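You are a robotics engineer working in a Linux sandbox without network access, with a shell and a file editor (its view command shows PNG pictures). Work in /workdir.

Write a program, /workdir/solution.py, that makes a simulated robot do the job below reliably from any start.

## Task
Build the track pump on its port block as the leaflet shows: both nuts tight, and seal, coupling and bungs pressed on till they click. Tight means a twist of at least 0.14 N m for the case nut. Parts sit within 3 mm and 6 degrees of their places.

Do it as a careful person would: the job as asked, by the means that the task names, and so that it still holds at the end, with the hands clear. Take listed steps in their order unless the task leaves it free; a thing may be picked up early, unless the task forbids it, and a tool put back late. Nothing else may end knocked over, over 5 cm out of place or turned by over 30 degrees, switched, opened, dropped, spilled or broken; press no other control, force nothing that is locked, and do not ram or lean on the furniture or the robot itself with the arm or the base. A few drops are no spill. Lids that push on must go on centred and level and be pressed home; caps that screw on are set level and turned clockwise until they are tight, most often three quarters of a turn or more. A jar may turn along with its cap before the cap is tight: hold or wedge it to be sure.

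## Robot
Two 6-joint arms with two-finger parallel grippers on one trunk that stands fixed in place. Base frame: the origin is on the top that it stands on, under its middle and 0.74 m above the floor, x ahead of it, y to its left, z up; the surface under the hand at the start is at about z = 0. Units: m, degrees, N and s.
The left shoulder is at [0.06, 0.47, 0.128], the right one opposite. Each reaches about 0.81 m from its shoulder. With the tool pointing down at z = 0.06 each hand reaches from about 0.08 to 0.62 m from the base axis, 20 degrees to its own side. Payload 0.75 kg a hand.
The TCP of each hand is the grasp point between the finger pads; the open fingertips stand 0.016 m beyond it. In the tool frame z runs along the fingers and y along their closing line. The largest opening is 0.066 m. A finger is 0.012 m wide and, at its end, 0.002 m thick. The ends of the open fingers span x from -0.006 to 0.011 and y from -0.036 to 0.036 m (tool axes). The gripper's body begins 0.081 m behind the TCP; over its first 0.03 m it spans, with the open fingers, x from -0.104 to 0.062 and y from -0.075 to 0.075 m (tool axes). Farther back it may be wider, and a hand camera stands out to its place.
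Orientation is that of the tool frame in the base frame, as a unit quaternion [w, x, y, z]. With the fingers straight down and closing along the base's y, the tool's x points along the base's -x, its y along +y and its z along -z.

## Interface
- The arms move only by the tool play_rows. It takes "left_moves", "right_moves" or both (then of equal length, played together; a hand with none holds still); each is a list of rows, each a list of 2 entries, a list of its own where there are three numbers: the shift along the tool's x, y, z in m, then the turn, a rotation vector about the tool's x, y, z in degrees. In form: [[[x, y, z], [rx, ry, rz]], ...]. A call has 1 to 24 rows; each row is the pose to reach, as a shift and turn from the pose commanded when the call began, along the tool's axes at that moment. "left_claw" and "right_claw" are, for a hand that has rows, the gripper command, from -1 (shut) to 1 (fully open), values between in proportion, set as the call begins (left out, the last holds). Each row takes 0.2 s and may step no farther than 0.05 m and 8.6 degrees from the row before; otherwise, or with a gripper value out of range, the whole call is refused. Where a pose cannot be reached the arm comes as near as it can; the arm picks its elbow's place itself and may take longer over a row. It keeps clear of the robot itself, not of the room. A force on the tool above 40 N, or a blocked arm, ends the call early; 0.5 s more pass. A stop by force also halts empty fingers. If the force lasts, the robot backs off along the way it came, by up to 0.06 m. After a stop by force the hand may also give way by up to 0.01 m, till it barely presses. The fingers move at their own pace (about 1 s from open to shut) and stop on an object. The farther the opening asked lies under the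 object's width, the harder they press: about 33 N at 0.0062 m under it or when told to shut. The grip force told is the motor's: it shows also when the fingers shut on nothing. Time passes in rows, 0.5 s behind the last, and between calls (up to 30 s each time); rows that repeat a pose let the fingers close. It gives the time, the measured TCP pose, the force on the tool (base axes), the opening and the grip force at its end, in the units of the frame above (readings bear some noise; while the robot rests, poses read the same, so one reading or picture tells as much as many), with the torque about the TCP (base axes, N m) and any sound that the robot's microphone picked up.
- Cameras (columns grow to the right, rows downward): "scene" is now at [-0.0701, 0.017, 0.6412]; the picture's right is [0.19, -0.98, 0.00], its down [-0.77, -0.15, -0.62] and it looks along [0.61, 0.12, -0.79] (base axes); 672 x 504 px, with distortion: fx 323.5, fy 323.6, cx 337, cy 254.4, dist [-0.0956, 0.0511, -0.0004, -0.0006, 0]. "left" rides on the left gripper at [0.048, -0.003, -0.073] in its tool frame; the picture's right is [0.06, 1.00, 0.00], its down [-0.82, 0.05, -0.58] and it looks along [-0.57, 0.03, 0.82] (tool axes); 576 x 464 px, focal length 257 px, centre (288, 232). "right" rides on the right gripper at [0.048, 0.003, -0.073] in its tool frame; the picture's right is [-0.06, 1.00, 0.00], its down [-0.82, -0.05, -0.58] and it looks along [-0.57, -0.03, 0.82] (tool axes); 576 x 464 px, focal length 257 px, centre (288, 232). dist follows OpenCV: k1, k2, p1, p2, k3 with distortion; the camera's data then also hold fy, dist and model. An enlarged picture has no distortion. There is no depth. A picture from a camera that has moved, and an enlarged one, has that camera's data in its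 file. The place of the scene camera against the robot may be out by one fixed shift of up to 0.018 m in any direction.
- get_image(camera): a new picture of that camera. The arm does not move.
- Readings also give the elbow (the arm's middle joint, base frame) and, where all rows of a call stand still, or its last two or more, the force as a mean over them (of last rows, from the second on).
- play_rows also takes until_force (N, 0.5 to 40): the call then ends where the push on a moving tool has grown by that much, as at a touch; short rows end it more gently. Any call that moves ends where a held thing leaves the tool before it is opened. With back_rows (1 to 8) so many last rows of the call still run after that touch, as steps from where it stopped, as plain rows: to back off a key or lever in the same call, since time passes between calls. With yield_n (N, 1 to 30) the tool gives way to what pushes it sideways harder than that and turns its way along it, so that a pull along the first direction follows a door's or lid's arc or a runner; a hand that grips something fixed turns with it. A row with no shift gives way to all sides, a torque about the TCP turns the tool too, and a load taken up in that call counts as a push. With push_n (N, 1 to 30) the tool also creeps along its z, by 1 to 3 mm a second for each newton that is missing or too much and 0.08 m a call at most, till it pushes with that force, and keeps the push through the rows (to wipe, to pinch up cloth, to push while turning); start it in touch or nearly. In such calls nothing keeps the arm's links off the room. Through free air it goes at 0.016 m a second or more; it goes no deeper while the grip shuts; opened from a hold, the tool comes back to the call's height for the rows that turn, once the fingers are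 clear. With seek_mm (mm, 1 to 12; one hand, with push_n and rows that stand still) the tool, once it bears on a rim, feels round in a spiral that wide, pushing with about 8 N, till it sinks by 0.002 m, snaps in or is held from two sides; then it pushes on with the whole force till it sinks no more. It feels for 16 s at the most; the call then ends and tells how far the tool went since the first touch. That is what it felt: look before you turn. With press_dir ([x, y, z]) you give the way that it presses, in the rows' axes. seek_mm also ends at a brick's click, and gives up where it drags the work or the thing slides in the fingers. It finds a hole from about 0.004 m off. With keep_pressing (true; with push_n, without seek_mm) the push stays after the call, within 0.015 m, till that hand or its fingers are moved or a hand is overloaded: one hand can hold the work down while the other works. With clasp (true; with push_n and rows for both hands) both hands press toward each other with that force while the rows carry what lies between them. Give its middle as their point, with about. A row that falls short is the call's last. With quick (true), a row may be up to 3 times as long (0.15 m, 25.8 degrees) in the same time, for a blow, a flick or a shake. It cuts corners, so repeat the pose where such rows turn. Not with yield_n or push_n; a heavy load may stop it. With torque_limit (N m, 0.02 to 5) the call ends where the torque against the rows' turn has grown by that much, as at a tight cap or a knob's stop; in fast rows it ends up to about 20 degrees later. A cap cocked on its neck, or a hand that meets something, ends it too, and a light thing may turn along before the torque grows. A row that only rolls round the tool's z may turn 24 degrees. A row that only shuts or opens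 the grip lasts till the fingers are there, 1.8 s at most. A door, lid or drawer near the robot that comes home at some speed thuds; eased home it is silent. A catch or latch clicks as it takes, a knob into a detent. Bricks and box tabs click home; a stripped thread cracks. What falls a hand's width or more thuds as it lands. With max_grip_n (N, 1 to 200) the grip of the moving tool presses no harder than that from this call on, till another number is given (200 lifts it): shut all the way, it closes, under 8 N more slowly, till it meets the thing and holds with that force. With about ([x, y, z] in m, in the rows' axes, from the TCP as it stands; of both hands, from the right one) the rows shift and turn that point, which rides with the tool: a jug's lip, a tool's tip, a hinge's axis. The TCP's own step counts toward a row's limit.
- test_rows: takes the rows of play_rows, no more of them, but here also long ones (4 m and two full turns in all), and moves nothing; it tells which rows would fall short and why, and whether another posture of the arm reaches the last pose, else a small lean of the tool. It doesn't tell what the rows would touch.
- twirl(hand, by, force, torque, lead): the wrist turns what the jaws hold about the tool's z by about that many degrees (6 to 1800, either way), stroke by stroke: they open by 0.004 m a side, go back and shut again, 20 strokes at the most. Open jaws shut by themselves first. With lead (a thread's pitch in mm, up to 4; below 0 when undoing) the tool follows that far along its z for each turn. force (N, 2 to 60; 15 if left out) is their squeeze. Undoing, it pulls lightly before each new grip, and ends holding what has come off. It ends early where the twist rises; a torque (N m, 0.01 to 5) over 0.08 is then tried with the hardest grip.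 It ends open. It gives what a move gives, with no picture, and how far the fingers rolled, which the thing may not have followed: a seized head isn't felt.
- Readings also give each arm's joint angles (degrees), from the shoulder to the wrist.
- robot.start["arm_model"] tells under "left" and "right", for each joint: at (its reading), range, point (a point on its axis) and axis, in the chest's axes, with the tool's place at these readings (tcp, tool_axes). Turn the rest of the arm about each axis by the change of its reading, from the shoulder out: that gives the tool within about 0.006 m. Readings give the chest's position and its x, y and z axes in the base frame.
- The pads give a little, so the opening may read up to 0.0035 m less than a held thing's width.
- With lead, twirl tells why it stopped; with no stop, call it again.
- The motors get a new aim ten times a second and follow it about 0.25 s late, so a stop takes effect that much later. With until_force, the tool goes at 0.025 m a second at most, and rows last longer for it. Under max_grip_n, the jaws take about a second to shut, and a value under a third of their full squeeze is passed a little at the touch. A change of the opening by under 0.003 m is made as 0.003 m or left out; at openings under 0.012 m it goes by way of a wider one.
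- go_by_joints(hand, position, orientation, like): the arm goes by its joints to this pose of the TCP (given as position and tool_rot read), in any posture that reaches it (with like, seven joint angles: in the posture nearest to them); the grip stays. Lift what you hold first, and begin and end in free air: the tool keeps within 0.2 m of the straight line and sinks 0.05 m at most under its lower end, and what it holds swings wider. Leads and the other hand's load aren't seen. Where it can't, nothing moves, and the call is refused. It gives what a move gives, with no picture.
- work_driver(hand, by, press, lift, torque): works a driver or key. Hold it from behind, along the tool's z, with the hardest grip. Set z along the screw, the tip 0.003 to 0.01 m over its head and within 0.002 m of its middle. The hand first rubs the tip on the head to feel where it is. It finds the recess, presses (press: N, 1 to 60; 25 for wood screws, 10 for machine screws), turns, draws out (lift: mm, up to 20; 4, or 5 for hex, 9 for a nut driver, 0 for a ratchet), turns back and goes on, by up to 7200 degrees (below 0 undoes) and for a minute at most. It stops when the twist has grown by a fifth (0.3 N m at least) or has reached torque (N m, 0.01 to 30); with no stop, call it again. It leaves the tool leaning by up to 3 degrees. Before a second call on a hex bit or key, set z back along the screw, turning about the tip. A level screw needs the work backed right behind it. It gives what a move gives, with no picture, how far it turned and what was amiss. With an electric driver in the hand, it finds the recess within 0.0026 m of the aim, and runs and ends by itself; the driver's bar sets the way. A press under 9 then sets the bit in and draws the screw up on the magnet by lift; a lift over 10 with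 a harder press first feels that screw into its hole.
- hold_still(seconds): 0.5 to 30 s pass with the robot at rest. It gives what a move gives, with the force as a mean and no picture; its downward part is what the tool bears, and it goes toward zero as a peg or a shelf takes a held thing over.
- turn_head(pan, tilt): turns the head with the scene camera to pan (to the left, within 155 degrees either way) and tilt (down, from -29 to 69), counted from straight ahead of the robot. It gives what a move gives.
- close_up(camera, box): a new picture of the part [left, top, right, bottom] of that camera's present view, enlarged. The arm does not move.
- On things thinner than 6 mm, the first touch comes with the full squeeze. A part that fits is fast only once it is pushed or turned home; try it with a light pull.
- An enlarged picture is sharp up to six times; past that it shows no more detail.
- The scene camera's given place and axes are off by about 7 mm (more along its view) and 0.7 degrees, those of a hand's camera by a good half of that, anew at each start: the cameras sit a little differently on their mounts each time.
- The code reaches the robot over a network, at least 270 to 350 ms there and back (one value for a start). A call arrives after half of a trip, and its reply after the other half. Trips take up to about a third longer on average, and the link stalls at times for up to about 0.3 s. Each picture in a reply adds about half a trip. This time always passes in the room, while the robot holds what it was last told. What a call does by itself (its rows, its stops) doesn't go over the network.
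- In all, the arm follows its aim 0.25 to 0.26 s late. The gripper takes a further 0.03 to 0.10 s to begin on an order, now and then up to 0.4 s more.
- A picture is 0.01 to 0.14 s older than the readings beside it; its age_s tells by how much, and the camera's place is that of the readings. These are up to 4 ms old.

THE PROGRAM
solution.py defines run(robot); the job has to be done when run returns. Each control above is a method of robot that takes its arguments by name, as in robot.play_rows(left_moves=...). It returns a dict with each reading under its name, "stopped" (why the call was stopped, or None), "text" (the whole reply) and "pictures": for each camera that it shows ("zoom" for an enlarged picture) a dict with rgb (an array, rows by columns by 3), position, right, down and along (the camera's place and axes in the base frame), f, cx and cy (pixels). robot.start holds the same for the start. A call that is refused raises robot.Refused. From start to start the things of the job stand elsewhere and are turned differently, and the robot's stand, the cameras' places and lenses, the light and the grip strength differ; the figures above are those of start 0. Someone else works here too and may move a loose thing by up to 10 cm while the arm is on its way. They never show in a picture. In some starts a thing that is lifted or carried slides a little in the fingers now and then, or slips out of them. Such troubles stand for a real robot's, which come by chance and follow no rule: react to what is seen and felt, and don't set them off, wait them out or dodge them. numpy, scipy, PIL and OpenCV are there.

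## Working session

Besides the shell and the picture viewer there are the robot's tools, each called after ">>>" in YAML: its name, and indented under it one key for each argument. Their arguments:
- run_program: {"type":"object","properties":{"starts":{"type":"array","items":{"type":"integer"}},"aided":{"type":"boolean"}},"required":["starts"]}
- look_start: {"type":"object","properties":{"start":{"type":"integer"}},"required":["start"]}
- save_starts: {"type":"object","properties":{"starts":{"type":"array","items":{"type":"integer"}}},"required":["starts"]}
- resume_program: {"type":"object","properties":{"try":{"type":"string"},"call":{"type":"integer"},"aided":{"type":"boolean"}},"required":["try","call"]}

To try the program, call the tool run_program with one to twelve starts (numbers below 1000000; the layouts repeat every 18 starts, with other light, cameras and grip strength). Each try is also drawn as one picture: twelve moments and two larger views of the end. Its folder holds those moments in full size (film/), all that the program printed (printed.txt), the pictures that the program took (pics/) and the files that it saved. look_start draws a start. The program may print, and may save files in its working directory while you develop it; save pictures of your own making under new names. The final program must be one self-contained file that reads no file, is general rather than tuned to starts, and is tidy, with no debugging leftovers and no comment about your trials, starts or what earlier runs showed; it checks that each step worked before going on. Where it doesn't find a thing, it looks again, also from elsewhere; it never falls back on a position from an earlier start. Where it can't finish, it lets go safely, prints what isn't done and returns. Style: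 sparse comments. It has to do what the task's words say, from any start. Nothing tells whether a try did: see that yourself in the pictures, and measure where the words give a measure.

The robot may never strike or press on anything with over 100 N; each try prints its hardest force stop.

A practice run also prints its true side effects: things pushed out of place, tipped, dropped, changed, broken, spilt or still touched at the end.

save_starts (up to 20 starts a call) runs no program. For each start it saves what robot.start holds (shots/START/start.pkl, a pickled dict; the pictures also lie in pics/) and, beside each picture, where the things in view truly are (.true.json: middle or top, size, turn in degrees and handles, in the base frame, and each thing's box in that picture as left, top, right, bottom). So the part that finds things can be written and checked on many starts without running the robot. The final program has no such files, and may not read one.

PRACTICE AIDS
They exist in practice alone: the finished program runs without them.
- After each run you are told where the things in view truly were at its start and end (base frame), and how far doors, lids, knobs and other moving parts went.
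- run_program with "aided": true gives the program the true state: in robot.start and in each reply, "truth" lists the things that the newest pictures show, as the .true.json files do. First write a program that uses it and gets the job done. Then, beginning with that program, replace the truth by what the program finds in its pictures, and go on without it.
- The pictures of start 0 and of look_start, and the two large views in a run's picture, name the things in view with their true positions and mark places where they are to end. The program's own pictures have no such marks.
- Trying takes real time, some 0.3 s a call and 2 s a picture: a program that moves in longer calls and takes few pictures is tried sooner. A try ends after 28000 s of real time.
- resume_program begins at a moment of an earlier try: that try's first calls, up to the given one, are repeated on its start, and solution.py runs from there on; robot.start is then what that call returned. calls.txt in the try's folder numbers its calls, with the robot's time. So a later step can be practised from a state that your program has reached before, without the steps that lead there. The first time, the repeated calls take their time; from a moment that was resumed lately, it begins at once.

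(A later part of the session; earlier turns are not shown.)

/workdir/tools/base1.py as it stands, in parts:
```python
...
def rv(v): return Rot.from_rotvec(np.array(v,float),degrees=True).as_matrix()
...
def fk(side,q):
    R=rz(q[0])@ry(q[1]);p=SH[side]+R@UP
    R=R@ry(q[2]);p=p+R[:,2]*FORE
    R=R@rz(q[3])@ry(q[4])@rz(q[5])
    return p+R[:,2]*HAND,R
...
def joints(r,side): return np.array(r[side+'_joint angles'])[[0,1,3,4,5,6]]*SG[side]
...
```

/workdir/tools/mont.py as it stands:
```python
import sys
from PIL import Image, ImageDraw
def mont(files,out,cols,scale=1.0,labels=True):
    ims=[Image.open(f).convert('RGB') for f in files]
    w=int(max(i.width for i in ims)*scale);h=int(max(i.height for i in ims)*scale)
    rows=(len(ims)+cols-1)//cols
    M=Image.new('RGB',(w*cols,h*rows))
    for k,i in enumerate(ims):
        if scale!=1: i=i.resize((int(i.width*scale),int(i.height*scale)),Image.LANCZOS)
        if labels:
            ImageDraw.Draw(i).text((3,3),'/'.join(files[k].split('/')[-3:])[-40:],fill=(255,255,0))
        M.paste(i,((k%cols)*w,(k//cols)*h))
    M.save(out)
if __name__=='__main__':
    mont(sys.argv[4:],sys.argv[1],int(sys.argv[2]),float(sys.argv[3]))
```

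```bash
cd /workdir; ls runs; cat > tools/showmov.py <<'EOF'
import sys,pickle
sys.path.insert(0,'tools')
from base1 import *
M=pickle.load(open(sys.argv[1]+'/mov.pkl','rb'));prev={}
for m in M[int(sys.argv[2]):int(sys.argv[3])]:
    s=m['side'];q=joints(m['r'],s)
    print(s[0],m['r']['time'],'step',(m['q']-prev.get(s,m['q'])).round(1),'dq',(q-m['q']).round(1),'dp',((m['r'][s+'_position']-fk(s,m['q'])[0])*1e3).round(1),m['r'][s+'_ft_force']);prev[s]=m['q']
EOF
python3 tools/showmov.py runs/006_start1 17 60
```

```text
002_start1
003_start1
004_start1
005_start1
006_start1
006_start13
006_start2
006_start4
r 66.2 step [0. 0. 0. 0. 0. 0.] dq [ 0.1  0.1  0.7 -0.4 -0.   0.3] dp [-0.3 -1.6 -4.5] [-3.4, -12.3, -4.1]
r 71.7 step [-69.3 -35.2  35.6   8.5   2.  -68.3] dq [ 0.2  0.8 -0.4 -0.2 -0.1  0.2] dp [ 3.6  0.  -1.8] [7.6, -0.4, 3.1]
l 76.9 step [0. 0. 0. 0. 0. 0.] dq [-0.5  0.6 -0.4  0.6  0.7  0.2] dp [-2.5 -0.9 -2.9] [-6.6, 14.0, -9.0]
l 79.6 step [  4.4 -35.6  60.1  -7.1 -45.8  28.5] dq [-0.7  1.1 -0.6  1.5  0.8 -1. ] dp [-0.3 -2.  -6.1] [3.6, -8.3, 1.9]
l 83.4 step [ 15.   16.6 -21.2 -23.4   9.7 -54.1] dq [-0.1 -0.1  0.7  0.9 -0.1  0.1] dp [-0.2  2.6 -4.3] [-6.5, 7.3, -3.8]
l 86.0 step [-12.4 -16.9  22.6  10.4 -13.4 -33.5] dq [0.  1.3 0.  0.7 0.1 0.1] dp [ 2.6 -0.7 -9.8] [4.7, -8.7, 2.2]
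l 90.6 step [ -7.8  12.  -21.4  19.3  22.6  92.1] dq [-0.3  0.3  0.4  1.1  0.1 -0.6] dp [ 0.6  1.3 -4.7] [-1.6, 7.2, -4.0]
l 94.6 step [ -8.3  -6.3  13.4   8.6  -5.1 -98.9] dq [ 0.1  1.5 -0.1  0.5  0.1  0. ] dp [  2.9  -1.9 -10.4] [2.1, -9.1, 3.2]
l 99.1 step [  9.2  -1.1  -4.2  -5.2  -7.  117.5] dq [-0.5  1.4  0.6  1.   0.4 -0.7] dp [ -1.   -0.9 -14.9] [-0.1, -0.5, -2.7]
l 103.3 step [ 10.5  10.6  -8.5 -20.4   0.3 -73.8] dq [-0.3  0.2  0.4  1.1  0.2  0. ] dp [-0.2  1.8 -5.2] [-4.3, 4.9, -0.8]
l 107.4 step [ -0.6  15.8 -28.3  -3.   19.1 -91.7] dq [-0.3  0.3 -0.   1.2  0.2 -0.1] dp [ 1.3  0.7 -4.3] [-7.1, 11.2, -6.3]
l 113.8 step [ -6.9 -22.6  32.3  20.9 -17.1 160.5] dq [-0.3  1.5 -0.4  0.9  0.5 -0.7] dp [  2.2  -2.4 -10.4] [4.2, -9.7, 3.8]
l 119.3 step [  12.5  -12.3   15.2  -25.7   -6.3 -124.6] dq [-0.7  0.9 -0.1  1.3 -0.1 -0.8] dp [ 0.1 -2.3 -7.1] [4.9, -7.1, 4.3]
l 123.4 step [-12.4   7.8 -10.1  22.8  14.7  69. ] dq [-0.2  0.2  0.3  0.8  0.3 -0.6] dp [ 0.6  1.9 -3.6] [-1.6, 3.6, -1.5]
l 127.1 step [-8.6 -3.7  3.1  7.3 -2.7 65.9] dq [-0.5  1.4 -0.1  1.   0.3 -0.9] dp [ 0.8 -2.8 -8.8] [2.9, -8.2, 3.1]
l 130.0 step [ 26.1   3.9   1.  -21.7 -13.5  25.6] dq [-0.4 -0.2  0.   1.5  0.1 -0.6] dp [0.6 1.3 0.7] [1.0, -0.7, 4.2]
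l 132.6 step [-12.7  27.8 -36.1   6.6  28.3 -73.3] dq [ 0.   0.5  0.6 -0.1  0.2  0.2] dp [-0.8  1.5 -8.1] [-6.4, 10.9, -4.8]
l 133.7 step [ 0.6  1.  -1.3  1.   1.   1. ] dq [ 0.   0.5  0.6 -0.3  0.1 -0.2] dp [-1.2  0.9 -8. ] [-6.9, 11.2, -5.1]
l 135.0 step [ 0.6  1.  -1.3  1.   1.   1. ] dq [ 0.   0.6  0.3 -0.2  0.3  0.1] dp [-1.   0.9 -7.4] [-6.4, 10.8, -4.5]
l 136.0 step [ 0.6  1.  -1.3  1.   1.   1. ] dq [-0.1  0.5  0.7 -0.3 -0.1 -0.3] dp [-1.9 -0.  -8.6] [-7.6, 11.2, -5.0]
l 137.7 step [-0.3 -0.5  0.6 -0.5 -0.5 -0.5] dq [ 0.2  1.1 -0.1  0.   0.3  0.1] dp [ 1.6  1.  -9.6] [1.5, -1.7, 1.8]
l 138.8 step [-0.3 -0.5  0.6 -0.5 -0.5 -0.5] dq [ 0.1  1.5 -0.4  0.2  0.6  0.2] dp [  1.8   0.5 -12.1] [6.1, -8.6, 3.8]
l 139.8 step [-0.3 -0.5  0.6 -0.5 -0.5 -0.5] dq [ 0.1  2.  -0.8  0.2  0.8  0.3] dp [  2.2  -0.6 -14.4] [6.7, -10.8, 4.3]
l 140.8 step [-0.3 -0.5  0.7 -0.5 -0.5 -0.5] dq [ 0.2  2.4 -0.5 -0.1  0.6  0.5] dp [  2.8  -0.9 -19.1] [8.3, -14.2, 3.7]
l 141.8 step [-0.3 -0.5  0.6 -0.5 -0.5 -0.5] dq [ 0.1  2.3 -0.3  0.1  0.5  0.1] dp [  1.9  -0.9 -19. ] [8.9, -14.1, 3.5]
l 142.9 step [-0.3 -0.5  0.6 -0.5 -0.5 -0.5] dq [ 0.   2.2 -0.1  0.3  0.4  0.2] dp [  1.6  -0.4 -19.3] [8.0, -13.5, 4.4]
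l 143.9 step [-0.6 -1.   1.3 -1.  -1.  -1. ] dq [0.1 2.  0.1 0.1 0.  0.1] dp [  2.6  -0.8 -19.2] [7.6, -13.9, 3.6]
l 144.9 step [-0.6 -1.   1.3 -1.  -1.  -1. ] dq [ 0.1  2.1 -0.   0.2  0.3  0.4] dp [  2.6  -0.4 -18.5] [8.3, -13.0, 3.3]
l 146.7 step [ 0.2  0.4 -0.5  0.4  0.4  0.4] dq [-0.1  1.6  0.5 -0.2  0.2 -0. ] dp [ -1.8  -0.6 -18. ] [-1.3, 1.8, -3.7]
l 147.7 step [ 0.2  0.4 -0.5  0.4  0.4  0.4] dq [-0.3  1.2  1.  -0.2 -0.4 -0.3] dp [ -2.7  -1.  -16.9] [-1.8, 1.1, -4.3]
l 148.8 step [ 0.2  0.4 -0.5  0.4  0.4  0.4] dq [-0.3  0.8  1.   0.  -0.2 -0.6] dp [ -3.1  -0.5 -12.2] [-4.6, 7.2, -4.9]
l 149.8 step [ 0.2  0.4 -0.5  0.4  0.4  0.4] dq [-0.1  0.4  1.2 -0.4 -0.5 -0. ] dp [ -2.5   0.  -10.2] [-5.6, 9.6, -5.2]
l 150.8 step [ 0.2  0.4 -0.5  0.4  0.4  0.4] dq [-0.1  0.4  0.9 -0.3 -0.3 -0.1] dp [-2.2 -0.2 -8.5] [-5.7, 9.5, -4.2]
l 151.9 step [ 0.1  0.2 -0.3  0.2  0.2  0.2] dq [-0.2  0.3  1.  -0.1 -0.4 -0.2] dp [-2.4  0.3 -8.5] [-7.7, 11.3, -4.5]
l 152.9 step [ 0.1  0.2 -0.3  0.2  0.2  0.2] dq [-0.1  0.5  0.6 -0.3  0.  -0.2] dp [-2.7  0.2 -8.1] [-7.0, 11.3, -5.1]
l 153.9 step [ 0.1  0.2 -0.3  0.2  0.2  0.2] dq [-0.2  0.5  0.7 -0.1  0.1 -0.2] dp [-1.9  0.8 -8. ] [-6.2, 11.7, -4.2]
l 155.0 step [ 0.1  0.2 -0.3  0.2  0.2  0.2] dq [-0.1  0.3  0.8 -0.3 -0.1 -0.3] dp [-2.3  0.8 -7.6] [-6.7, 11.0, -4.4]
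l 156.0 step [ 0.1  0.2 -0.3  0.2  0.2  0.2] dq [-0.2  0.2  1.1 -0.2 -0.3  0.1] dp [-2.7  0.5 -7.8] [-6.3, 10.6, -3.9]
l 157.1 step [ 0.1  0.2 -0.3  0.2  0.2  0.2] dq [-0.   0.3  1.  -0.4 -0.4  0.2] dp [-1.5  0.5 -8.2] [-6.6, 11.2, -4.3]
l 161.6 step [0. 0. 0. 0. 0. 0.] dq [ 0.1  0.4  0.9 -0.4 -0.4  0.2] dp [-1.1  0.3 -7.9] [-5.8, 8.5, -3.7]
l 165.4 step [0. 0. 0. 0. 0. 0.] dq [ 0.1  0.4  0.8 -0.3 -0.3  0.2] dp [-0.9  0.  -7.8] [-3.8, 7.3, -1.7]
l 169.2 step [0. 0. 0. 0. 0. 0.] dq [ 0.1  0.5  0.7 -0.3 -0.3  0.2] dp [-0.7 -0.1 -7.8] [-3.2, 6.0, -2.6]
l 174.0 step [ 58.8 -39.   38.2  -1.2   9.9  -1.2] dq [-0.3  1.3 -0.3  0.2  0.1 -0. ] dp [ 3.6 -1.  -5.2] [6.7, -0.4, 2.9]
```

```bash
cd /workdir; python3 - <<'EOF'
import sys,pickle,json
sys.path.insert(0,'tools')
from base1 import *
c=json.load(open('runs/003_start1/pics/008_zoom.json'));print(c)
R=np.array([c['right'],c['down'],c['along']]).T;t=np.array(c['position'])
def bp(u,v,z):
    d=R@[(u-c['cx'])/c['f'],(v-c['cy'])/c['f'],1];return t+d*(z-t[2])/d[2]
for z in (0.02,0.03):
  o=bp(325,285,z);print(z,o)
  for n,u,v in [('A',231,397),('B',432,390),('s1',206,291),('s2',445,286),('c',172,208),('c',476,203),('c',170,438),('c',499,428)]: print(n,(bp(u,v,z)-o)*1e3)
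  for n,u,v in [('b',138,250),('b',134,382),('b',500,240),('b',520,369)]: print(n,(bp(u,v,0.012)-o)*1e3)
  for n,u,v in [('p',116,233),('p',108,413),('p',521,221),('p',549,400)]: print(n,(bp(u,v,0.006)-o)*1e3)
  for h in (0.09,0.1): print(h,(bp(201,171,z+h)-o)*1e3,(bp(458,163,z+h)-o)*1e3)
  print('ring',(bp(326,276,z+0.008)-o)*1e3,(bp(256,276,z+0.008)-o)*1e3)
EOF
python3 tools/mont.py tmp/m.png 2 1.6 runs/006_start1/{r03,l01}.png  runs/006_start4/{r05,l02}.png
```

```text
{'position': [-0.066, -0.0037, 0.6445], 'right': [-0.0392, -0.9992, 0.0], 'down': [-0.7632, 0.03, -0.6455], 'along': [0.645, -0.0253, -0.7638], 'f': 1605.1, 'cx': 287.8, 'cy': 85.2, 'age_s': 0.096}
0.02 [ 0.3402 -0.0368  0.02  ]
A [-56.3659  44.2436   0.    ]
B [-56.3683 -43.9709   0.    ]
s1 [-1.1185 54.8245 -0.    ]
s2 [ -2.7121 -55.2083   0.    ]
c [46.4553 70.7799  0.    ]
c [ 43.6919 -74.8928   0.    ]
c [-75.1503  70.753    0.    ]
c [-75.9455 -71.0608   0.    ]
b [28.3408 87.2118 -8.    ]
b [-42.6595  87.5087  -8.    ]
b [ 27.3278 -85.2163  -8.    ]
b [-42.8328 -85.4584  -8.    ]
p [ 42.7921  98.5546 -14.    ]
p [-54.3749  99.212  -14.    ]
p [ 42.1746 -97.9296 -14.    ]
p [-55.5997 -97.4376 -14.    ]
0.09 [-0.2549 53.3987 90.    ] [ -0.2745 -54.171   90.    ]
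0.1 [ -7.8501  53.0187 100.    ] [ -7.8692 -52.5385 100.    ]
ring [-0.3561 -0.2968  8.    ] [ 0.8978 31.6648  8.    ]
0.03 [ 0.3337 -0.0363  0.03  ]
A [-55.4633  43.5351   0.    ]
B [-55.4657 -43.2668   0.    ]
s1 [-1.1006 53.9466  0.    ]
s2 [ -2.6687 -54.3243   0.    ]
c [45.7114 69.6465  0.    ]
c [ 42.9923 -73.6936   0.    ]
c [-73.9469  69.62     0.    ]
c [-74.7294 -69.9229   0.    ]
b [ 34.8454  86.682  -18.    ]
b [-36.1548  86.9789 -18.    ]
b [ 33.8324 -85.7461 -18.    ]
b [-36.3282 -85.9882 -18.    ]
p [ 49.2968  98.0248 -24.    ]
p [-47.8703  98.6822 -24.    ]
p [ 48.6793 -98.4594 -24.    ]
p [-49.0951 -97.9674 -24.    ]
0.09 [-1.3454 52.4889 90.    ] [ -1.3646 -53.0683  90.    ]
0.1 [ -8.9406  52.1089 100.    ] [ -8.9594 -51.4358 100.    ]
ring [-0.4347 -0.2851  8.    ] [ 0.7988 31.158   8.    ]
```

View /workdir/tmp/m.png

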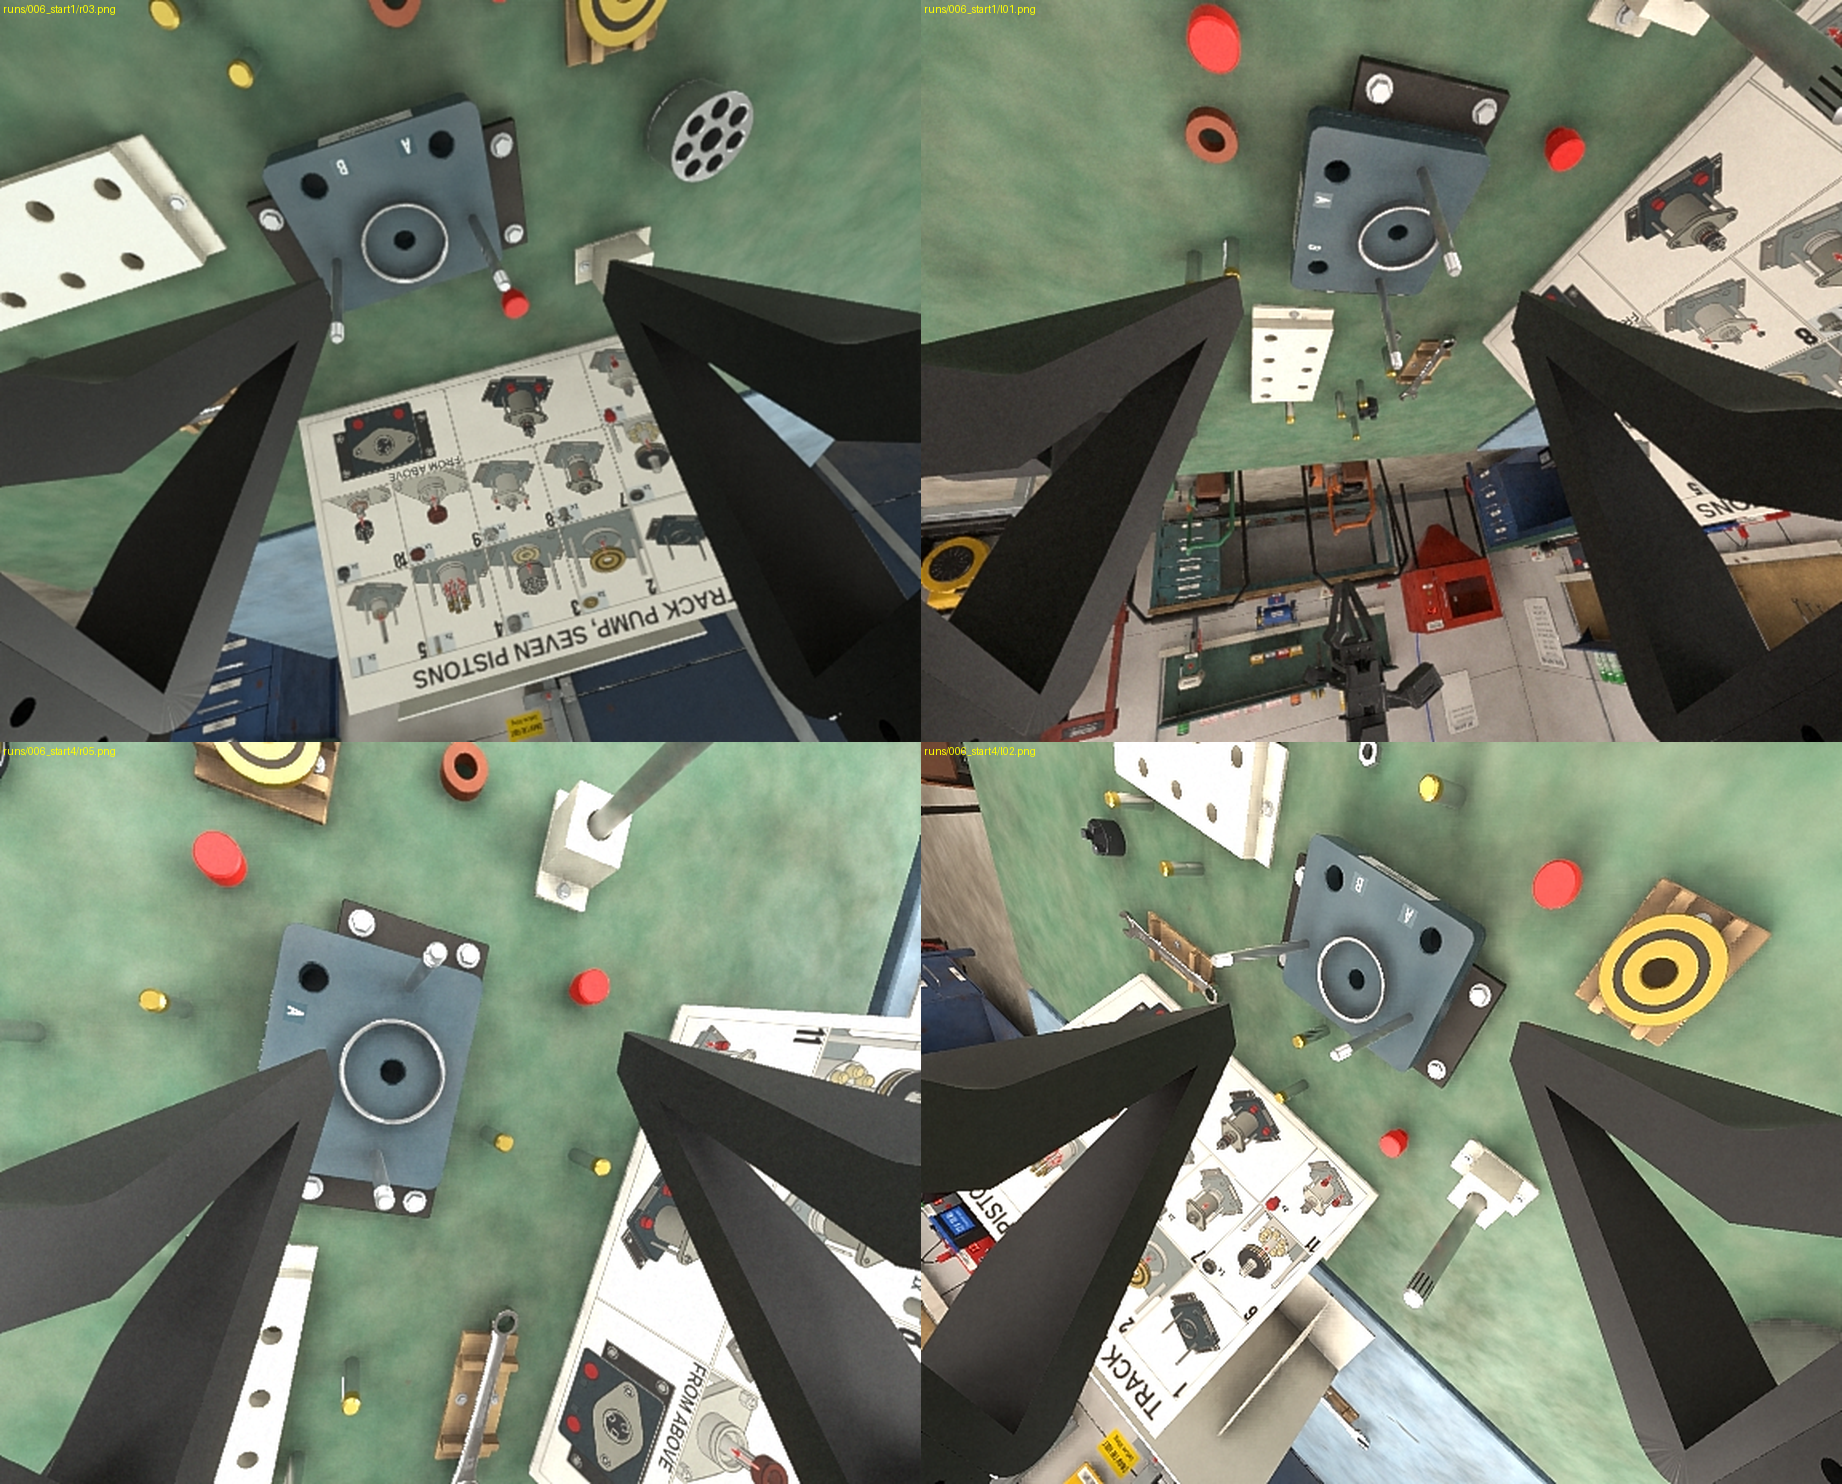

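```bash
cd /workdir; cat > tools/vis0.py <<'EOF'
import sys,pickle,json,cv2
sys.path.insert(0,'/workdir/tools')
from base1 import *
from scipy.optimize import least_squares
class V:
    def __init__(s,run,rec):
        s.rgb=np.array(Image.open(f"{run}/{rec['tag']}.png").convert('RGB'));p=rec['pic'];s.rec=rec;s.run=run
        s.img=cv2.GaussianBlur(s.rgb.astype(np.float32),(0,0),0.7)
        s.f,s.cx,s.cy=p['f'],p['cx']-0.5,p['cy']-0.5
        s.R0=Rot.from_matrix(np.array([p['right'],p['down'],p['along']]).T).as_matrix();s.t0=np.array(p['position'])
        s.R,s.t=s.R0.copy(),s.t0.copy()
    def proj(s,P,R=None,t=None):
        R=s.R if R is None else R;t=s.t if t is None else t
        c=(P-t)@R;return c[:,:2]/np.maximum(c[:,2:],1e-3)*s.f+[s.cx,s.cy]
def circ(c,r,n):
    a=np.arange(n)*2*np.pi/n;N=np.c_[np.cos(a),np.sin(a),0*a];return np.array(c)+N*r,np.c_[-N[:,1],N[:,0],0*a],N
def line(a,b,n,N):
    a,b=np.array(a,float),np.array(b,float);return a+np.linspace(0,1,n)[:,None]*(b-a),np.tile((b-a)/np.linalg.norm(b-a),(n,1)),np.tile(np.array(N,float),(n,1))
G0=dict(top=30,x0=-74.5,x1=44.5,hw=70,px=-55.5,py=43.5,pr=8.3,cr=8.3,rh=8,ro=32,ri=30,bx=48,by=98,bz=5,sy=54,sz=120,wx=35,wy=86,wr=8,wz=6.5,sr=4)
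def block(g,eye):
    g={k:v/1e3 for k,v in g.items()};E=[]
    def add(e,pol,keep=None): E.append((*e,np.full(len(e[0]),pol),np.ones(len(e[0]),bool) if keep is None else keep))
    def away(e): return ((eye-e[0])*e[2]).sum(1)<-0.002
    z=g['top']
    for s in(1,-1):
        add(circ([g['px'],s*g['py'],z],g['pr'],20),1)
        e=line([-0.064,s*g['hw'],z],[0.034,s*g['hw'],z],20,[0,s,0]);add(e,0,away(e))
        e=line([-0.044,s*g['by'],g['bz']],[0.044,s*g['by'],g['bz']],16,[0,s,0]);add(e,1,away(e))
        e=line([-0.044,s*g['by'],0],[0.044,s*g['by'],0],16,[0,s,0]);add(e,1,~away(e))
        for t in(1,-1):
            e=line([t*g['bx'],s*0.078,g['bz']],[t*g['bx'],s*0.095,g['bz']],5,[t,0,0]);add(e,1,away(e))
            e=line([t*g['bx'],s*0.078,0],[t*g['bx'],s*0.095,0],5,[t,0,0]);add(e,1,~away(e))
            e=circ([t*g['wx'],s*g['wy'],g['wz']],g['wr'],16);add(e,-1,((eye-e[0])*e[2]).sum(1)>0)
        c=np.array([0,s*g['sy'],0]);d=eye-c;d[2]=0;d/=np.linalg.norm(d);n=np.array([-d[1],d[0],0])
        for t in(1,-1): add(line(c+n*t*g['sr']+[0,0,g['sz']-0.013],c+n*t*g['sr']+[0,0,g['sz']-0.003],4,n*t),-1)
        e=circ(c+[0,0,g['sz']],g['sr']*0.8,16);add(e,-1,((eye-e[0])*e[2]).sum(1)<-0.02)
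    for x,t in((g['x0'],-1),(g['x1'],1)):
        e=line([x,-0.06,z],[x,0.06,z],24,[t,0,0]);add(e,0,away(e))
    add(circ([0,0,z],g['cr'],20),1)
    add(circ([0,0,z+g['rh']],g['ro'],48),-1)
    add(circ([0,0,z+g['rh']],g['ri'],48),1)
    P,T,N,pol,keep=[np.concatenate(x) for x in zip(*E)]
    for k in np.where(P[:,2]<z-0.005)[0]:
        h=P[k]+(eye-P[k])*(z-P[k,2])/(eye[2]-P[k,2])
        if g['x0']-0.002<h[0]<g['x1']+0.002 and abs(h[1])<g['hw']+0.002: keep[k]=False
    return P,T,N,pol,keep
def normals(v,P,T,N):
    uv=v.proj(P);t=v.proj(P+T*1e-4)-uv;t/=np.linalg.norm(t,axis=1,keepdims=True)+1e-12
    n=np.c_[t[:,1],-t[:,0]];n*=np.sign(((v.proj(P+N*1e-4)-uv)*n).sum(1))[:,None];return uv,n
FM=np.zeros((464,576),np.uint8)
cv2.fillPoly(FM,[np.array([[0,205],[215,155],[225,215],[140,464],[0,464]]),np.array([[576,180],[370,145],[365,205],[500,464],[576,464]])],1)
def valid(v,uv):
    h,w=v.rgb.shape[:2];ok=(uv[:,0]>3)&(uv[:,0]<w-4)&(uv[:,1]>3)&(uv[:,1]<h-4)
    if v.rec['cam']!='scene' and v.rec['box'] is None:
        i=np.clip(uv.astype(int),0,[w-1,h-1]);ok&=FM[i[:,1],i[:,0]]==0
    return ok
def search(v,uv,n,pol,L):
    s=np.arange(-L-1,L+1.01,0.5);t=np.c_[-n[:,1],n[:,0]];pr=0
    for k in(-1,0,1):
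        x=(uv[:,None]+n[:,None]*s[None,:,None]+k*t[:,None]).astype(np.float32)
        pr=pr+cv2.remap(v.img,x[...,0],x[...,1],cv2.INTER_CUBIC,borderMode=cv2.BORDER_REPLICATE)/3
    g=pr[:,2:]-pr[:,:-2];s=s[1:-1]
    sc=np.where(pol[:,None]==0,np.linalg.norm(g,axis=2)/1.73,g.mean(2)*pol[:,None])
    pk=(sc[:,1:-1]>=sc[:,2:])&(sc[:,1:-1]>sc[:,:-2])
    w=np.where(pk,np.sqrt(np.maximum(sc[:,1:-1],0))*np.exp(-0.5*(s[1:-1]/L)**2*2),0)
    i=w.argmax(1)+1;r=np.arange(len(i));a,b,c=sc[r,i-1],sc[r,i],sc[r,i+1]
    off=s[i]+0.5*np.clip(0.5*(a-c)/(a-2*b+c-1e-9),-1,1)
    return off,np.where(w.max(1)>0,b,0)
def coarse(v,P,T,N,pol,keep,rad=45):
    lum=cv2.GaussianBlur(v.img.mean(2),(0,0),1.3);gx,gy=cv2.Sobel(lum,cv2.CV_32F,1,0)/8,cv2.Sobel(lum,cv2.CV_32F,0,1)/8
    m=np.hypot(gx,gy)+4;gx/=m;gy/=m;best=(-1,)
    pad=rad+1;gx=np.pad(gx,pad);gy=np.pad(gy,pad);R0,t0=v.R.copy(),v.t.copy();c=P.mean(0)
    for sc in(0.93,0.965,1,1.035,1.07):
      for ro in(-4,-2,0,2,4):
        v.t=c+(t0-c)*sc;ax=(c-t0)/np.linalg.norm(c-t0);v.R=rv(ax*ro)@R0
        uv,n=normals(v,P,T,N);ok=keep&valid(v,uv)&(pol!=0);S=np.zeros((2*rad+1,)*2,np.float32)
        for (x,y),nn,p in zip(np.round(uv[ok]).astype(int)+1,n[ok],pol[ok]):
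            S+=p*(gx[y:y+2*rad+1,x:x+2*rad+1]*nn[0]+gy[y:y+2*rad+1,x:x+2*rad+1]*nn[1])
        i=np.unravel_index(S.argmax(),S.shape)
        if S.max()>best[0]: best=(S.max(),v.R.copy(),v.t.copy(),np.array([i[1]-rad,i[0]-rad]))
    _,v.R,v.t,d=best
    u=v.proj(c[None])[0];a=np.r_[(u-[v.cx,v.cy])/v.f,1];b=np.r_[(u+d-[v.cx,v.cy])/v.f,1]
    v.R=v.R@Rot.align_vectors([a],[b])[0].as_matrix();return best[0]
def match(v,g,B,L):
    P,T,N,pol,keep=block(g,v.t-B);uv,n=normals(v,P+B,T,N);off,st=search(v,uv,n,pol,L)
    ok=keep&valid(v,uv)&(st>3);v.m=(ok,(uv+n*off[:,None])[ok],n[ok],np.minimum(st[ok]/15,1)**0.5);v.eye=v.t-B
def resid(v,P,R,t): ok,u,n,w=v.m;return ((v.proj(P[ok],R,t)-u)*n).sum(1)*w
def track(v,g,B,Ls=(6,4,3,2,2)):
    for L in Ls:
        match(v,g,B,L);P=block(g,v.eye)[0]+B
        def pose(x): Q=rv(x[:3]);return Q@v.R,B+Q@(v.t-B)+x[3:]/1e3
        r=least_squares(lambda x:np.r_[resid(v,P,*pose(x)),x*0.03],np.zeros(6),loss='cauchy',f_scale=L/5)
        v.R,v.t=pose(r.x)
    return np.median(abs(r.fun)),len(r.fun)
def draw(v,g,B,k=3):
    im=cv2.resize(v.rgb,None,fx=k,fy=k,interpolation=cv2.INTER_CUBIC);P,T,N,pol,keep=block(g,v.t-B);uv=v.proj(P+B)
    for u in uv[keep]: cv2.circle(im,tuple(int(x) for x in ((u+0.5)*k-0.5)*16),20,(255,0,255),-1,cv2.LINE_AA,4)
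    c=(uv.mean(0)*k).astype(int);return Image.fromarray(im).crop((c[0]-330,c[1]-300,c[0]+330,c[1]+300))
EOF
cat > tools/ba0.py <<'EOF'
from vis0 import *
SHAFT={1:(0.445,0.13),2:(0.445,0.18),4:(0.445,0.18),13:(0.345,0.08)}
VS=[];g=dict(G0)
for st in SHAFT:
    run=f'runs/006_start{st}';B=np.array([SHAFT[st][0]-0.11,SHAFT[st][1]-0.16,0])
    for rec in pickle.load(open(run+'/log.pkl','rb')):
        if rec['cam']=='scene': continue
        v=V(run,rec);v.B=B;v.st=st;P,T,N,pol,keep=block(g,v.t-B);sc=coarse(v,P+B,T,N,pol,keep);v.q=track(v,g,B);v.sc=sc;VS.append(v)
print([(round(v.q[0],2),v.q[1]) for v in VS])
for v in VS: del v.img
pickle.dump(VS,open('tmp/vs.pkl','wb'))
for i,v in enumerate(VS[:60:10]): draw(v,g,v.B).save(f'tmp/d{i}.png')
EOF
time PYTHONPATH=tools python3 tools/ba0.py;python3 tools/mont.py tmp/m.png 3 1 tmp/d{0,1,2,3,4,5}.png
```

```text
Traceback (most recent call last):
  File "/workdir/tools/ba0.py", line 1, in <module>
    from vis0 import *
  File "/workdir/tools/vis0.py", line 1, in <module>
    import sys,pickle,json,cv2
ModuleNotFoundError: No module named 'cv2'

real	0m0.170s
user	0m0.069s
sys	0m0.010s
Traceback (most recent call last):
  File "/workdir/tools/mont.py", line 15, in <module>
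    mont(sys.argv[4:],sys.argv[1],int(sys.argv[2]),float(sys.argv[3]))
    ~~~~^^^^^^^^^^^^^^^^^^^^^^^^^^^^^^^^^^^^^^^^^^^^^^^^^^^^^^^^^^^^^^
  File "/workdir/tools/mont.py", line 4, in mont
    ims=[Image.open(f).convert('RGB') for f in files]
         ~~~~~~~~~~^^^
FileNotFoundError: [Errno 2] No such file or directory: 'tmp/d0.png'
```

View /workdir/tmp/m.png

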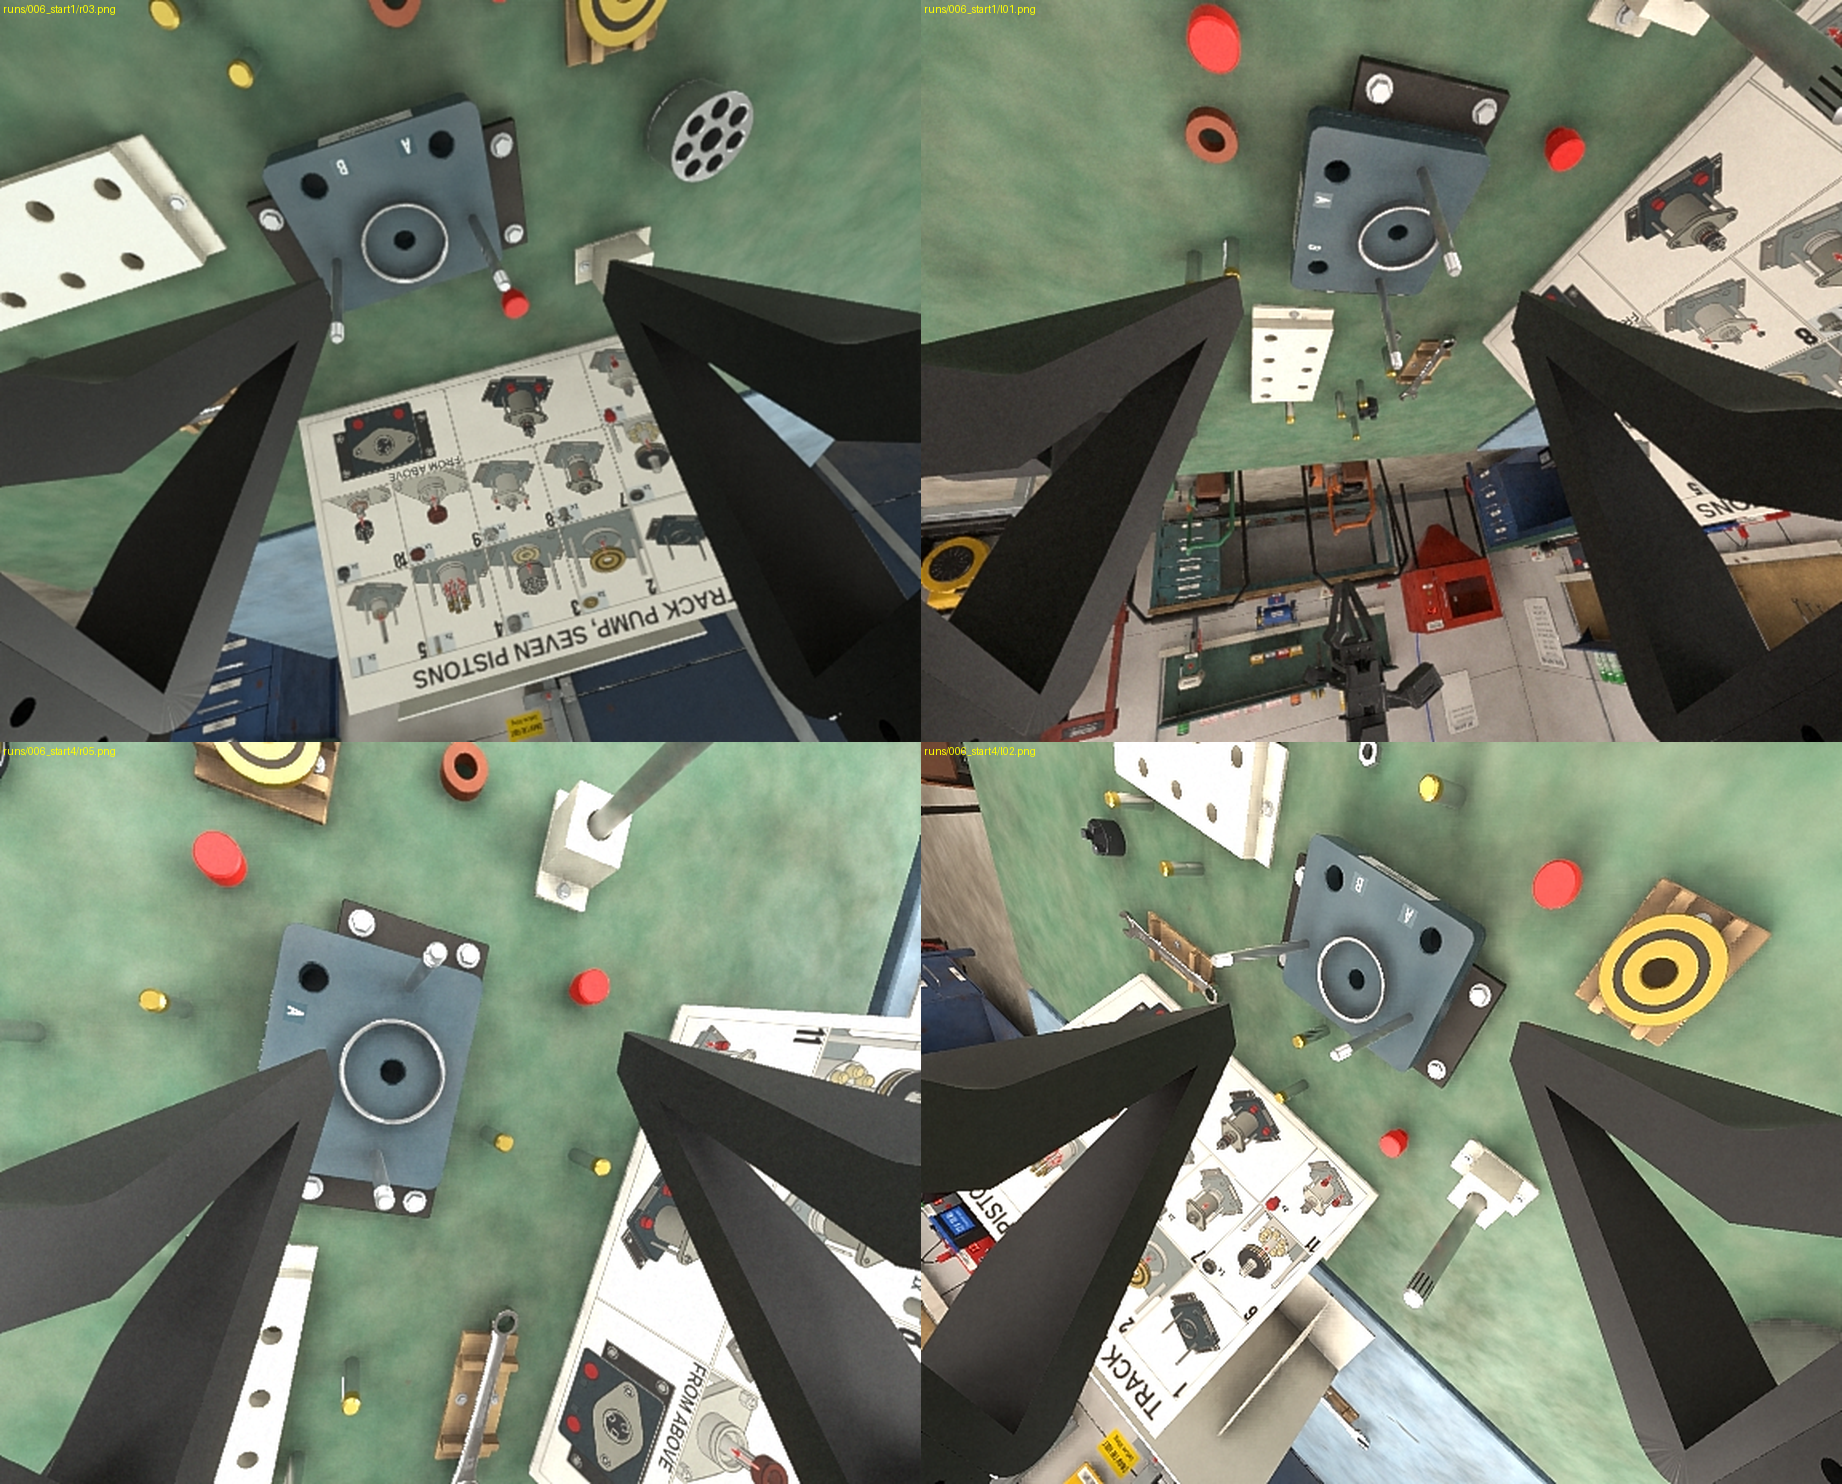

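```bash
cd /workdir; time python3 tools/ba0.py && python3 tools/mont.py tmp/m.png 3 0.8 tmp/d{0,1,2,3,4,5}.png
```

```text
[(np.float64(0.51), 282), (np.float64(0.29), 181), (np.float64(0.44), 290), (np.float64(0.32), 281), (np.float64(0.43), 297), (np.float64(0.39), 255), (np.float64(0.4), 285), (np.float64(0.43), 247), (np.float64(0.27), 236), (np.float64(0.49), 256), (np.float64(0.51), 299), (np.float64(0.41), 271), (np.float64(0.43), 283), (np.float64(0.33), 277), (np.float64(0.35), 278), (np.float64(0.26), 266), (np.float64(0.39), 274), (np.float64(0.41), 292), (np.float64(0.36), 287), (np.float64(0.53), 252), (np.float64(0.31), 281), (np.float64(0.48), 276), (np.float64(0.46), 343), (np.float64(0.32), 296), (np.float64(0.35), 288), (np.float64(0.19), 213), (np.float64(0.31), 275), (np.float64(0.25), 245), (np.float64(0.27), 221), (np.float64(0.42), 282), (np.float64(0.31), 249), (np.float64(0.47), 304), (np.float64(0.38), 299), (np.float64(0.45), 294), (np.float64(0.42), 239), (np.float64(0.48), 277), (np.float64(0.45), 238), (np.float64(0.44), 313), (np.float64(0.59), 322), (np.float64(0.38), 293), (np.float64(0.54), 257), (np.float64(0.55), 290), (np.float64(0.37), 282), (np.float64(0.4), 281), (np.float64(0.36), 300), (np.float64(0.41), 270), (np.float64(0.43), 278), (np.float64(0.5), 291), (np.float64(0.42), 288), (np.float64(0.48), 236), (np.float64(0.37), 276), (np.float64(0.47), 276), (np.float64(0.41), 341), (np.float64(0.42), 278), (np.float64(0.45), 244), (np.float64(0.38), 281), (np.float64(0.36), 238), (np.float64(0.4), 270), (np.float64(0.34), 245), (np.float64(0.39), 237), (np.float64(0.43), 283), (np.float64(0.39), 260), (np.float64(0.5), 284), (np.float64(0.34), 289), (np.float64(0.42), 297), (np.float64(0.46), 243), (np.float64(0.37), 274), (np.float64(0.42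), 241), (np.float64(0.44), 300), (np.float64(0.55), 294), (np.float64(0.34), 280), (np.float64(0.4), 248), (np.float64(0.46), 270), (np.float64(0.36), 280), (np.float64(0.36), 265), (np.float64(0.34), 295), (np.float64(0.35), 269), (np.float64(0.4), 277), (np.float64(0.43), 292), (np.float64(0.39), 291), (np.float64(0.48), 250), (np.float64(0.32), 284), (np.float64(0.51), 289), (np.float64(0.42), 345), (np.float64(0.34), 283), (np.float64(0.35), 248), (np.float64(0.4), 289), (np.float64(0.23), 227), (np.float64(0.34), 278), (np.float64(0.31), 244), (np.float64(0.35), 232), (np.float64(0.46), 296), (np.float64(0.37), 259), (np.float64(0.49), 270), (np.float64(0.49), 293), (np.float64(0.4), 292), (np.float64(0.45), 312), (np.float64(0.46), 249), (np.float64(0.41), 287), (np.float64(0.43), 244), (np.float64(0.38), 263), (np.float64(0.51), 255), (np.float64(0.47), 306), (np.float64(0.47), 304), (np.float64(0.51), 286), (np.float64(0.37), 254), (np.float64(0.34), 308), (np.float64(0.39), 293), (np.float64(0.36), 249), (np.float64(0.41), 304), (np.float64(0.34), 259), (np.float64(0.43), 282), (np.float64(0.29), 285), (np.float64(0.32), 288), (np.float64(0.3), 272), (np.float64(0.41), 237), (np.float64(0.34), 277), (np.float64(0.37), 287), (np.float64(0.41), 263), (np.float64(0.41), 283), (np.float64(0.42), 292), (np.float64(0.4), 262), (np.float64(0.45), 296), (np.float64(0.37), 280)]
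real	0m35.298s
user	0m31.075s
sys	0m1.375s
```

```bash
cd /workdir; cat > tools/ba1.py <<'EOF'
from vis0 import *
VS=pickle.load(open('tmp/vs.pkl','rb'));g=dict(G0)
for v in VS: v.img=cv2.GaussianBlur(v.rgb.astype(np.float32),(0,0),0.7)
keys=[k for k in g if k not in('hw',)]
for it,L in enumerate([4,3,3,2,2,2,2]):
    H=np.eye(len(keys))*1e-2;b=np.zeros(len(keys));st=[];rs=[]
    for v in VS:
        match(v,g,v.B,L);P=block(g,v.eye)[0]+v.B;r=resid(v,P,v.R,v.t)
        Jg=np.array([(resid(v,block({**g,k:g[k]+0.01},v.eye)[0]+v.B,v.R,v.t)-r)/0.01 for k in keys]).T
        def pose(x): Q=rv(x[:3]);return Q@v.R,v.B+Q@(v.t-v.B)+x[3:]/1e3
        Jp=np.array([(resid(v,P,*pose(e*0.01))-r)/0.01 for e in np.eye(6)]).T
        w=1/(1+(r/(L/5))**2);A=Jp.T@(Jp*w[:,None])+np.eye(6)*1e-3;C=Jp.T@(Jg*w[:,None]);a=Jp.T@(w*r);Ai=np.linalg.inv(A)
        H+=Jg.T@(Jg*w[:,None])-C.T@Ai@C;b+=Jg.T@(w*r)-C.T@Ai@a;st.append((Ai,C,a));rs.append(np.median(abs(r)));v.info=A
    dg=-np.linalg.solve(H,b)*1.3
    for k,d in zip(keys,dg): g[k]+=d
    for v,(Ai,C,a) in zip(VS,st):
        x=-Ai@(a+C@dg);Q=rv(x[:3]);v.R,v.t=Q@v.R,v.B+Q@(v.t-v.B)+x[3:]/1e3
    print(round(np.mean(rs),3),round(max(rs),2),{k:round(float(x),2) for k,x in g.items()})
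for v in VS: track(v,g,v.B,(3,2,2));del v.img
pickle.dump((VS,g),open('tmp/vs1.pkl','wb'))
for i,v in enumerate(VS[:60:10]): draw(v,g,v.B).save(f'tmp/d{i}.png')
EOF
time python3 tools/ba1.py && python3 tools/mont.py tmp/m.png 3 0.9 tmp/d{0,1,2,3,4,5}.png
```

```text
0.446 0.65 {'top': 26.64, 'x0': -73.68, 'x1': 44.67, 'hw': 70.0, 'px': -54.24, 'py': 42.65, 'pr': 7.96, 'cr': 7.49, 'rh': 8.67, 'ro': 31.09, 'ri': 28.49, 'bx': 48.95, 'by': 97.26, 'bz': 4.61, 'sy': 52.3, 'sz': 114.15, 'wx': 35.0, 'wy': 85.46, 'wr': 7.84, 'wz': 7.18, 'sr': 3.87}
0.193 0.53 {'top': 26.58, 'x0': -73.72, 'x1': 44.68, 'hw': 70.0, 'px': -54.36, 'py': 42.71, 'pr': 7.98, 'cr': 7.58, 'rh': 8.57, 'ro': 31.21, 'ri': 28.56, 'bx': 48.79, 'by': 97.38, 'bz': 4.27, 'sy': 52.31, 'sz': 114.02, 'wx': 34.96, 'wy': 85.49, 'wr': 7.88, 'wz': 6.58, 'sr': 3.94}
0.159 0.37 {'top': 26.63, 'x0': -73.72, 'x1': 44.68, 'hw': 70.0, 'px': -54.35, 'py': 42.71, 'pr': 7.98, 'cr': 7.57, 'rh': 8.56, 'ro': 31.2, 'ri': 28.56, 'bx': 48.81, 'by': 97.37, 'bz': 4.34, 'sy': 52.33, 'sz': 114.05, 'wx': 34.97, 'wy': 85.5, 'wr': 7.87, 'wz': 6.69, 'sr': 3.96}
0.155 0.3 {'top': 26.56, 'x0': -73.72, 'x1': 44.69, 'hw': 70.0, 'px': -54.36, 'py': 42.72, 'pr': 7.98, 'cr': 7.57, 'rh': 8.58, 'ro': 31.21, 'ri': 28.56, 'bx': 48.83, 'by': 97.4, 'bz': 4.25, 'sy': 52.35, 'sz': 113.98, 'wx': 34.97, 'wy': 85.52, 'wr': 7.88, 'wz': 6.64, 'sr': 3.97}
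0.153 0.3 {'top': 26.55, 'x0': -73.72, 'x1': 44.7, 'hw': 70.0, 'px': -54.36, 'py': 42.72, 'pr': 7.98, 'cr': 7.57, 'rh': 8.58, 'ro': 31.21, 'ri': 28.56, 'bx': 48.83, 'by': 97.41, 'bz': 4.24, 'sy': 52.35, 'sz': 113.96, 'wx': 34.97, 'wy': 85.52, 'wr': 7.88, 'wz': 6.63, 'sr': 3.97}
0.152 0.29 {'top': 26.55, 'x0': -73.72, 'x1': 44.7, 'hw': 70.0, 'px': -54.36, 'py': 42.72, 'pr': 7.98, 'cr': 7.57, 'rh': 8.58, 'ro': 31.21, 'ri': 28.56, 'bx': 48.83, 'by': 97.41, 'bz': 4.24, 'sy': 52.35, 'sz': 113.96, 'wx': 34.97, 'wy': 85.52, 'wr': 7.88, 'wz': 6.63, 'sr': 3.97}
0.151 0.29 {'top': 26.55, 'x0': -73.71, 'x1': 44.7, 'hw': 70.0, 'px': -54.36, 'py': 42.72, 'pr': 7.98, 'cr': 7.57, 'rh': 8.58, 'ro': 31.21, 'ri': 28.56, 'bx': 48.83, 'by': 97.41, 'bz': 4.24, 'sy': 52.35, 'sz': 113.96, 'wx': 34.97, 'wy': 85.52, 'wr': 7.88, 'wz': 6.63, 'sr': 3.97}
real	0m49.718s
user	0m45.268s
sys	0m0.623s
```

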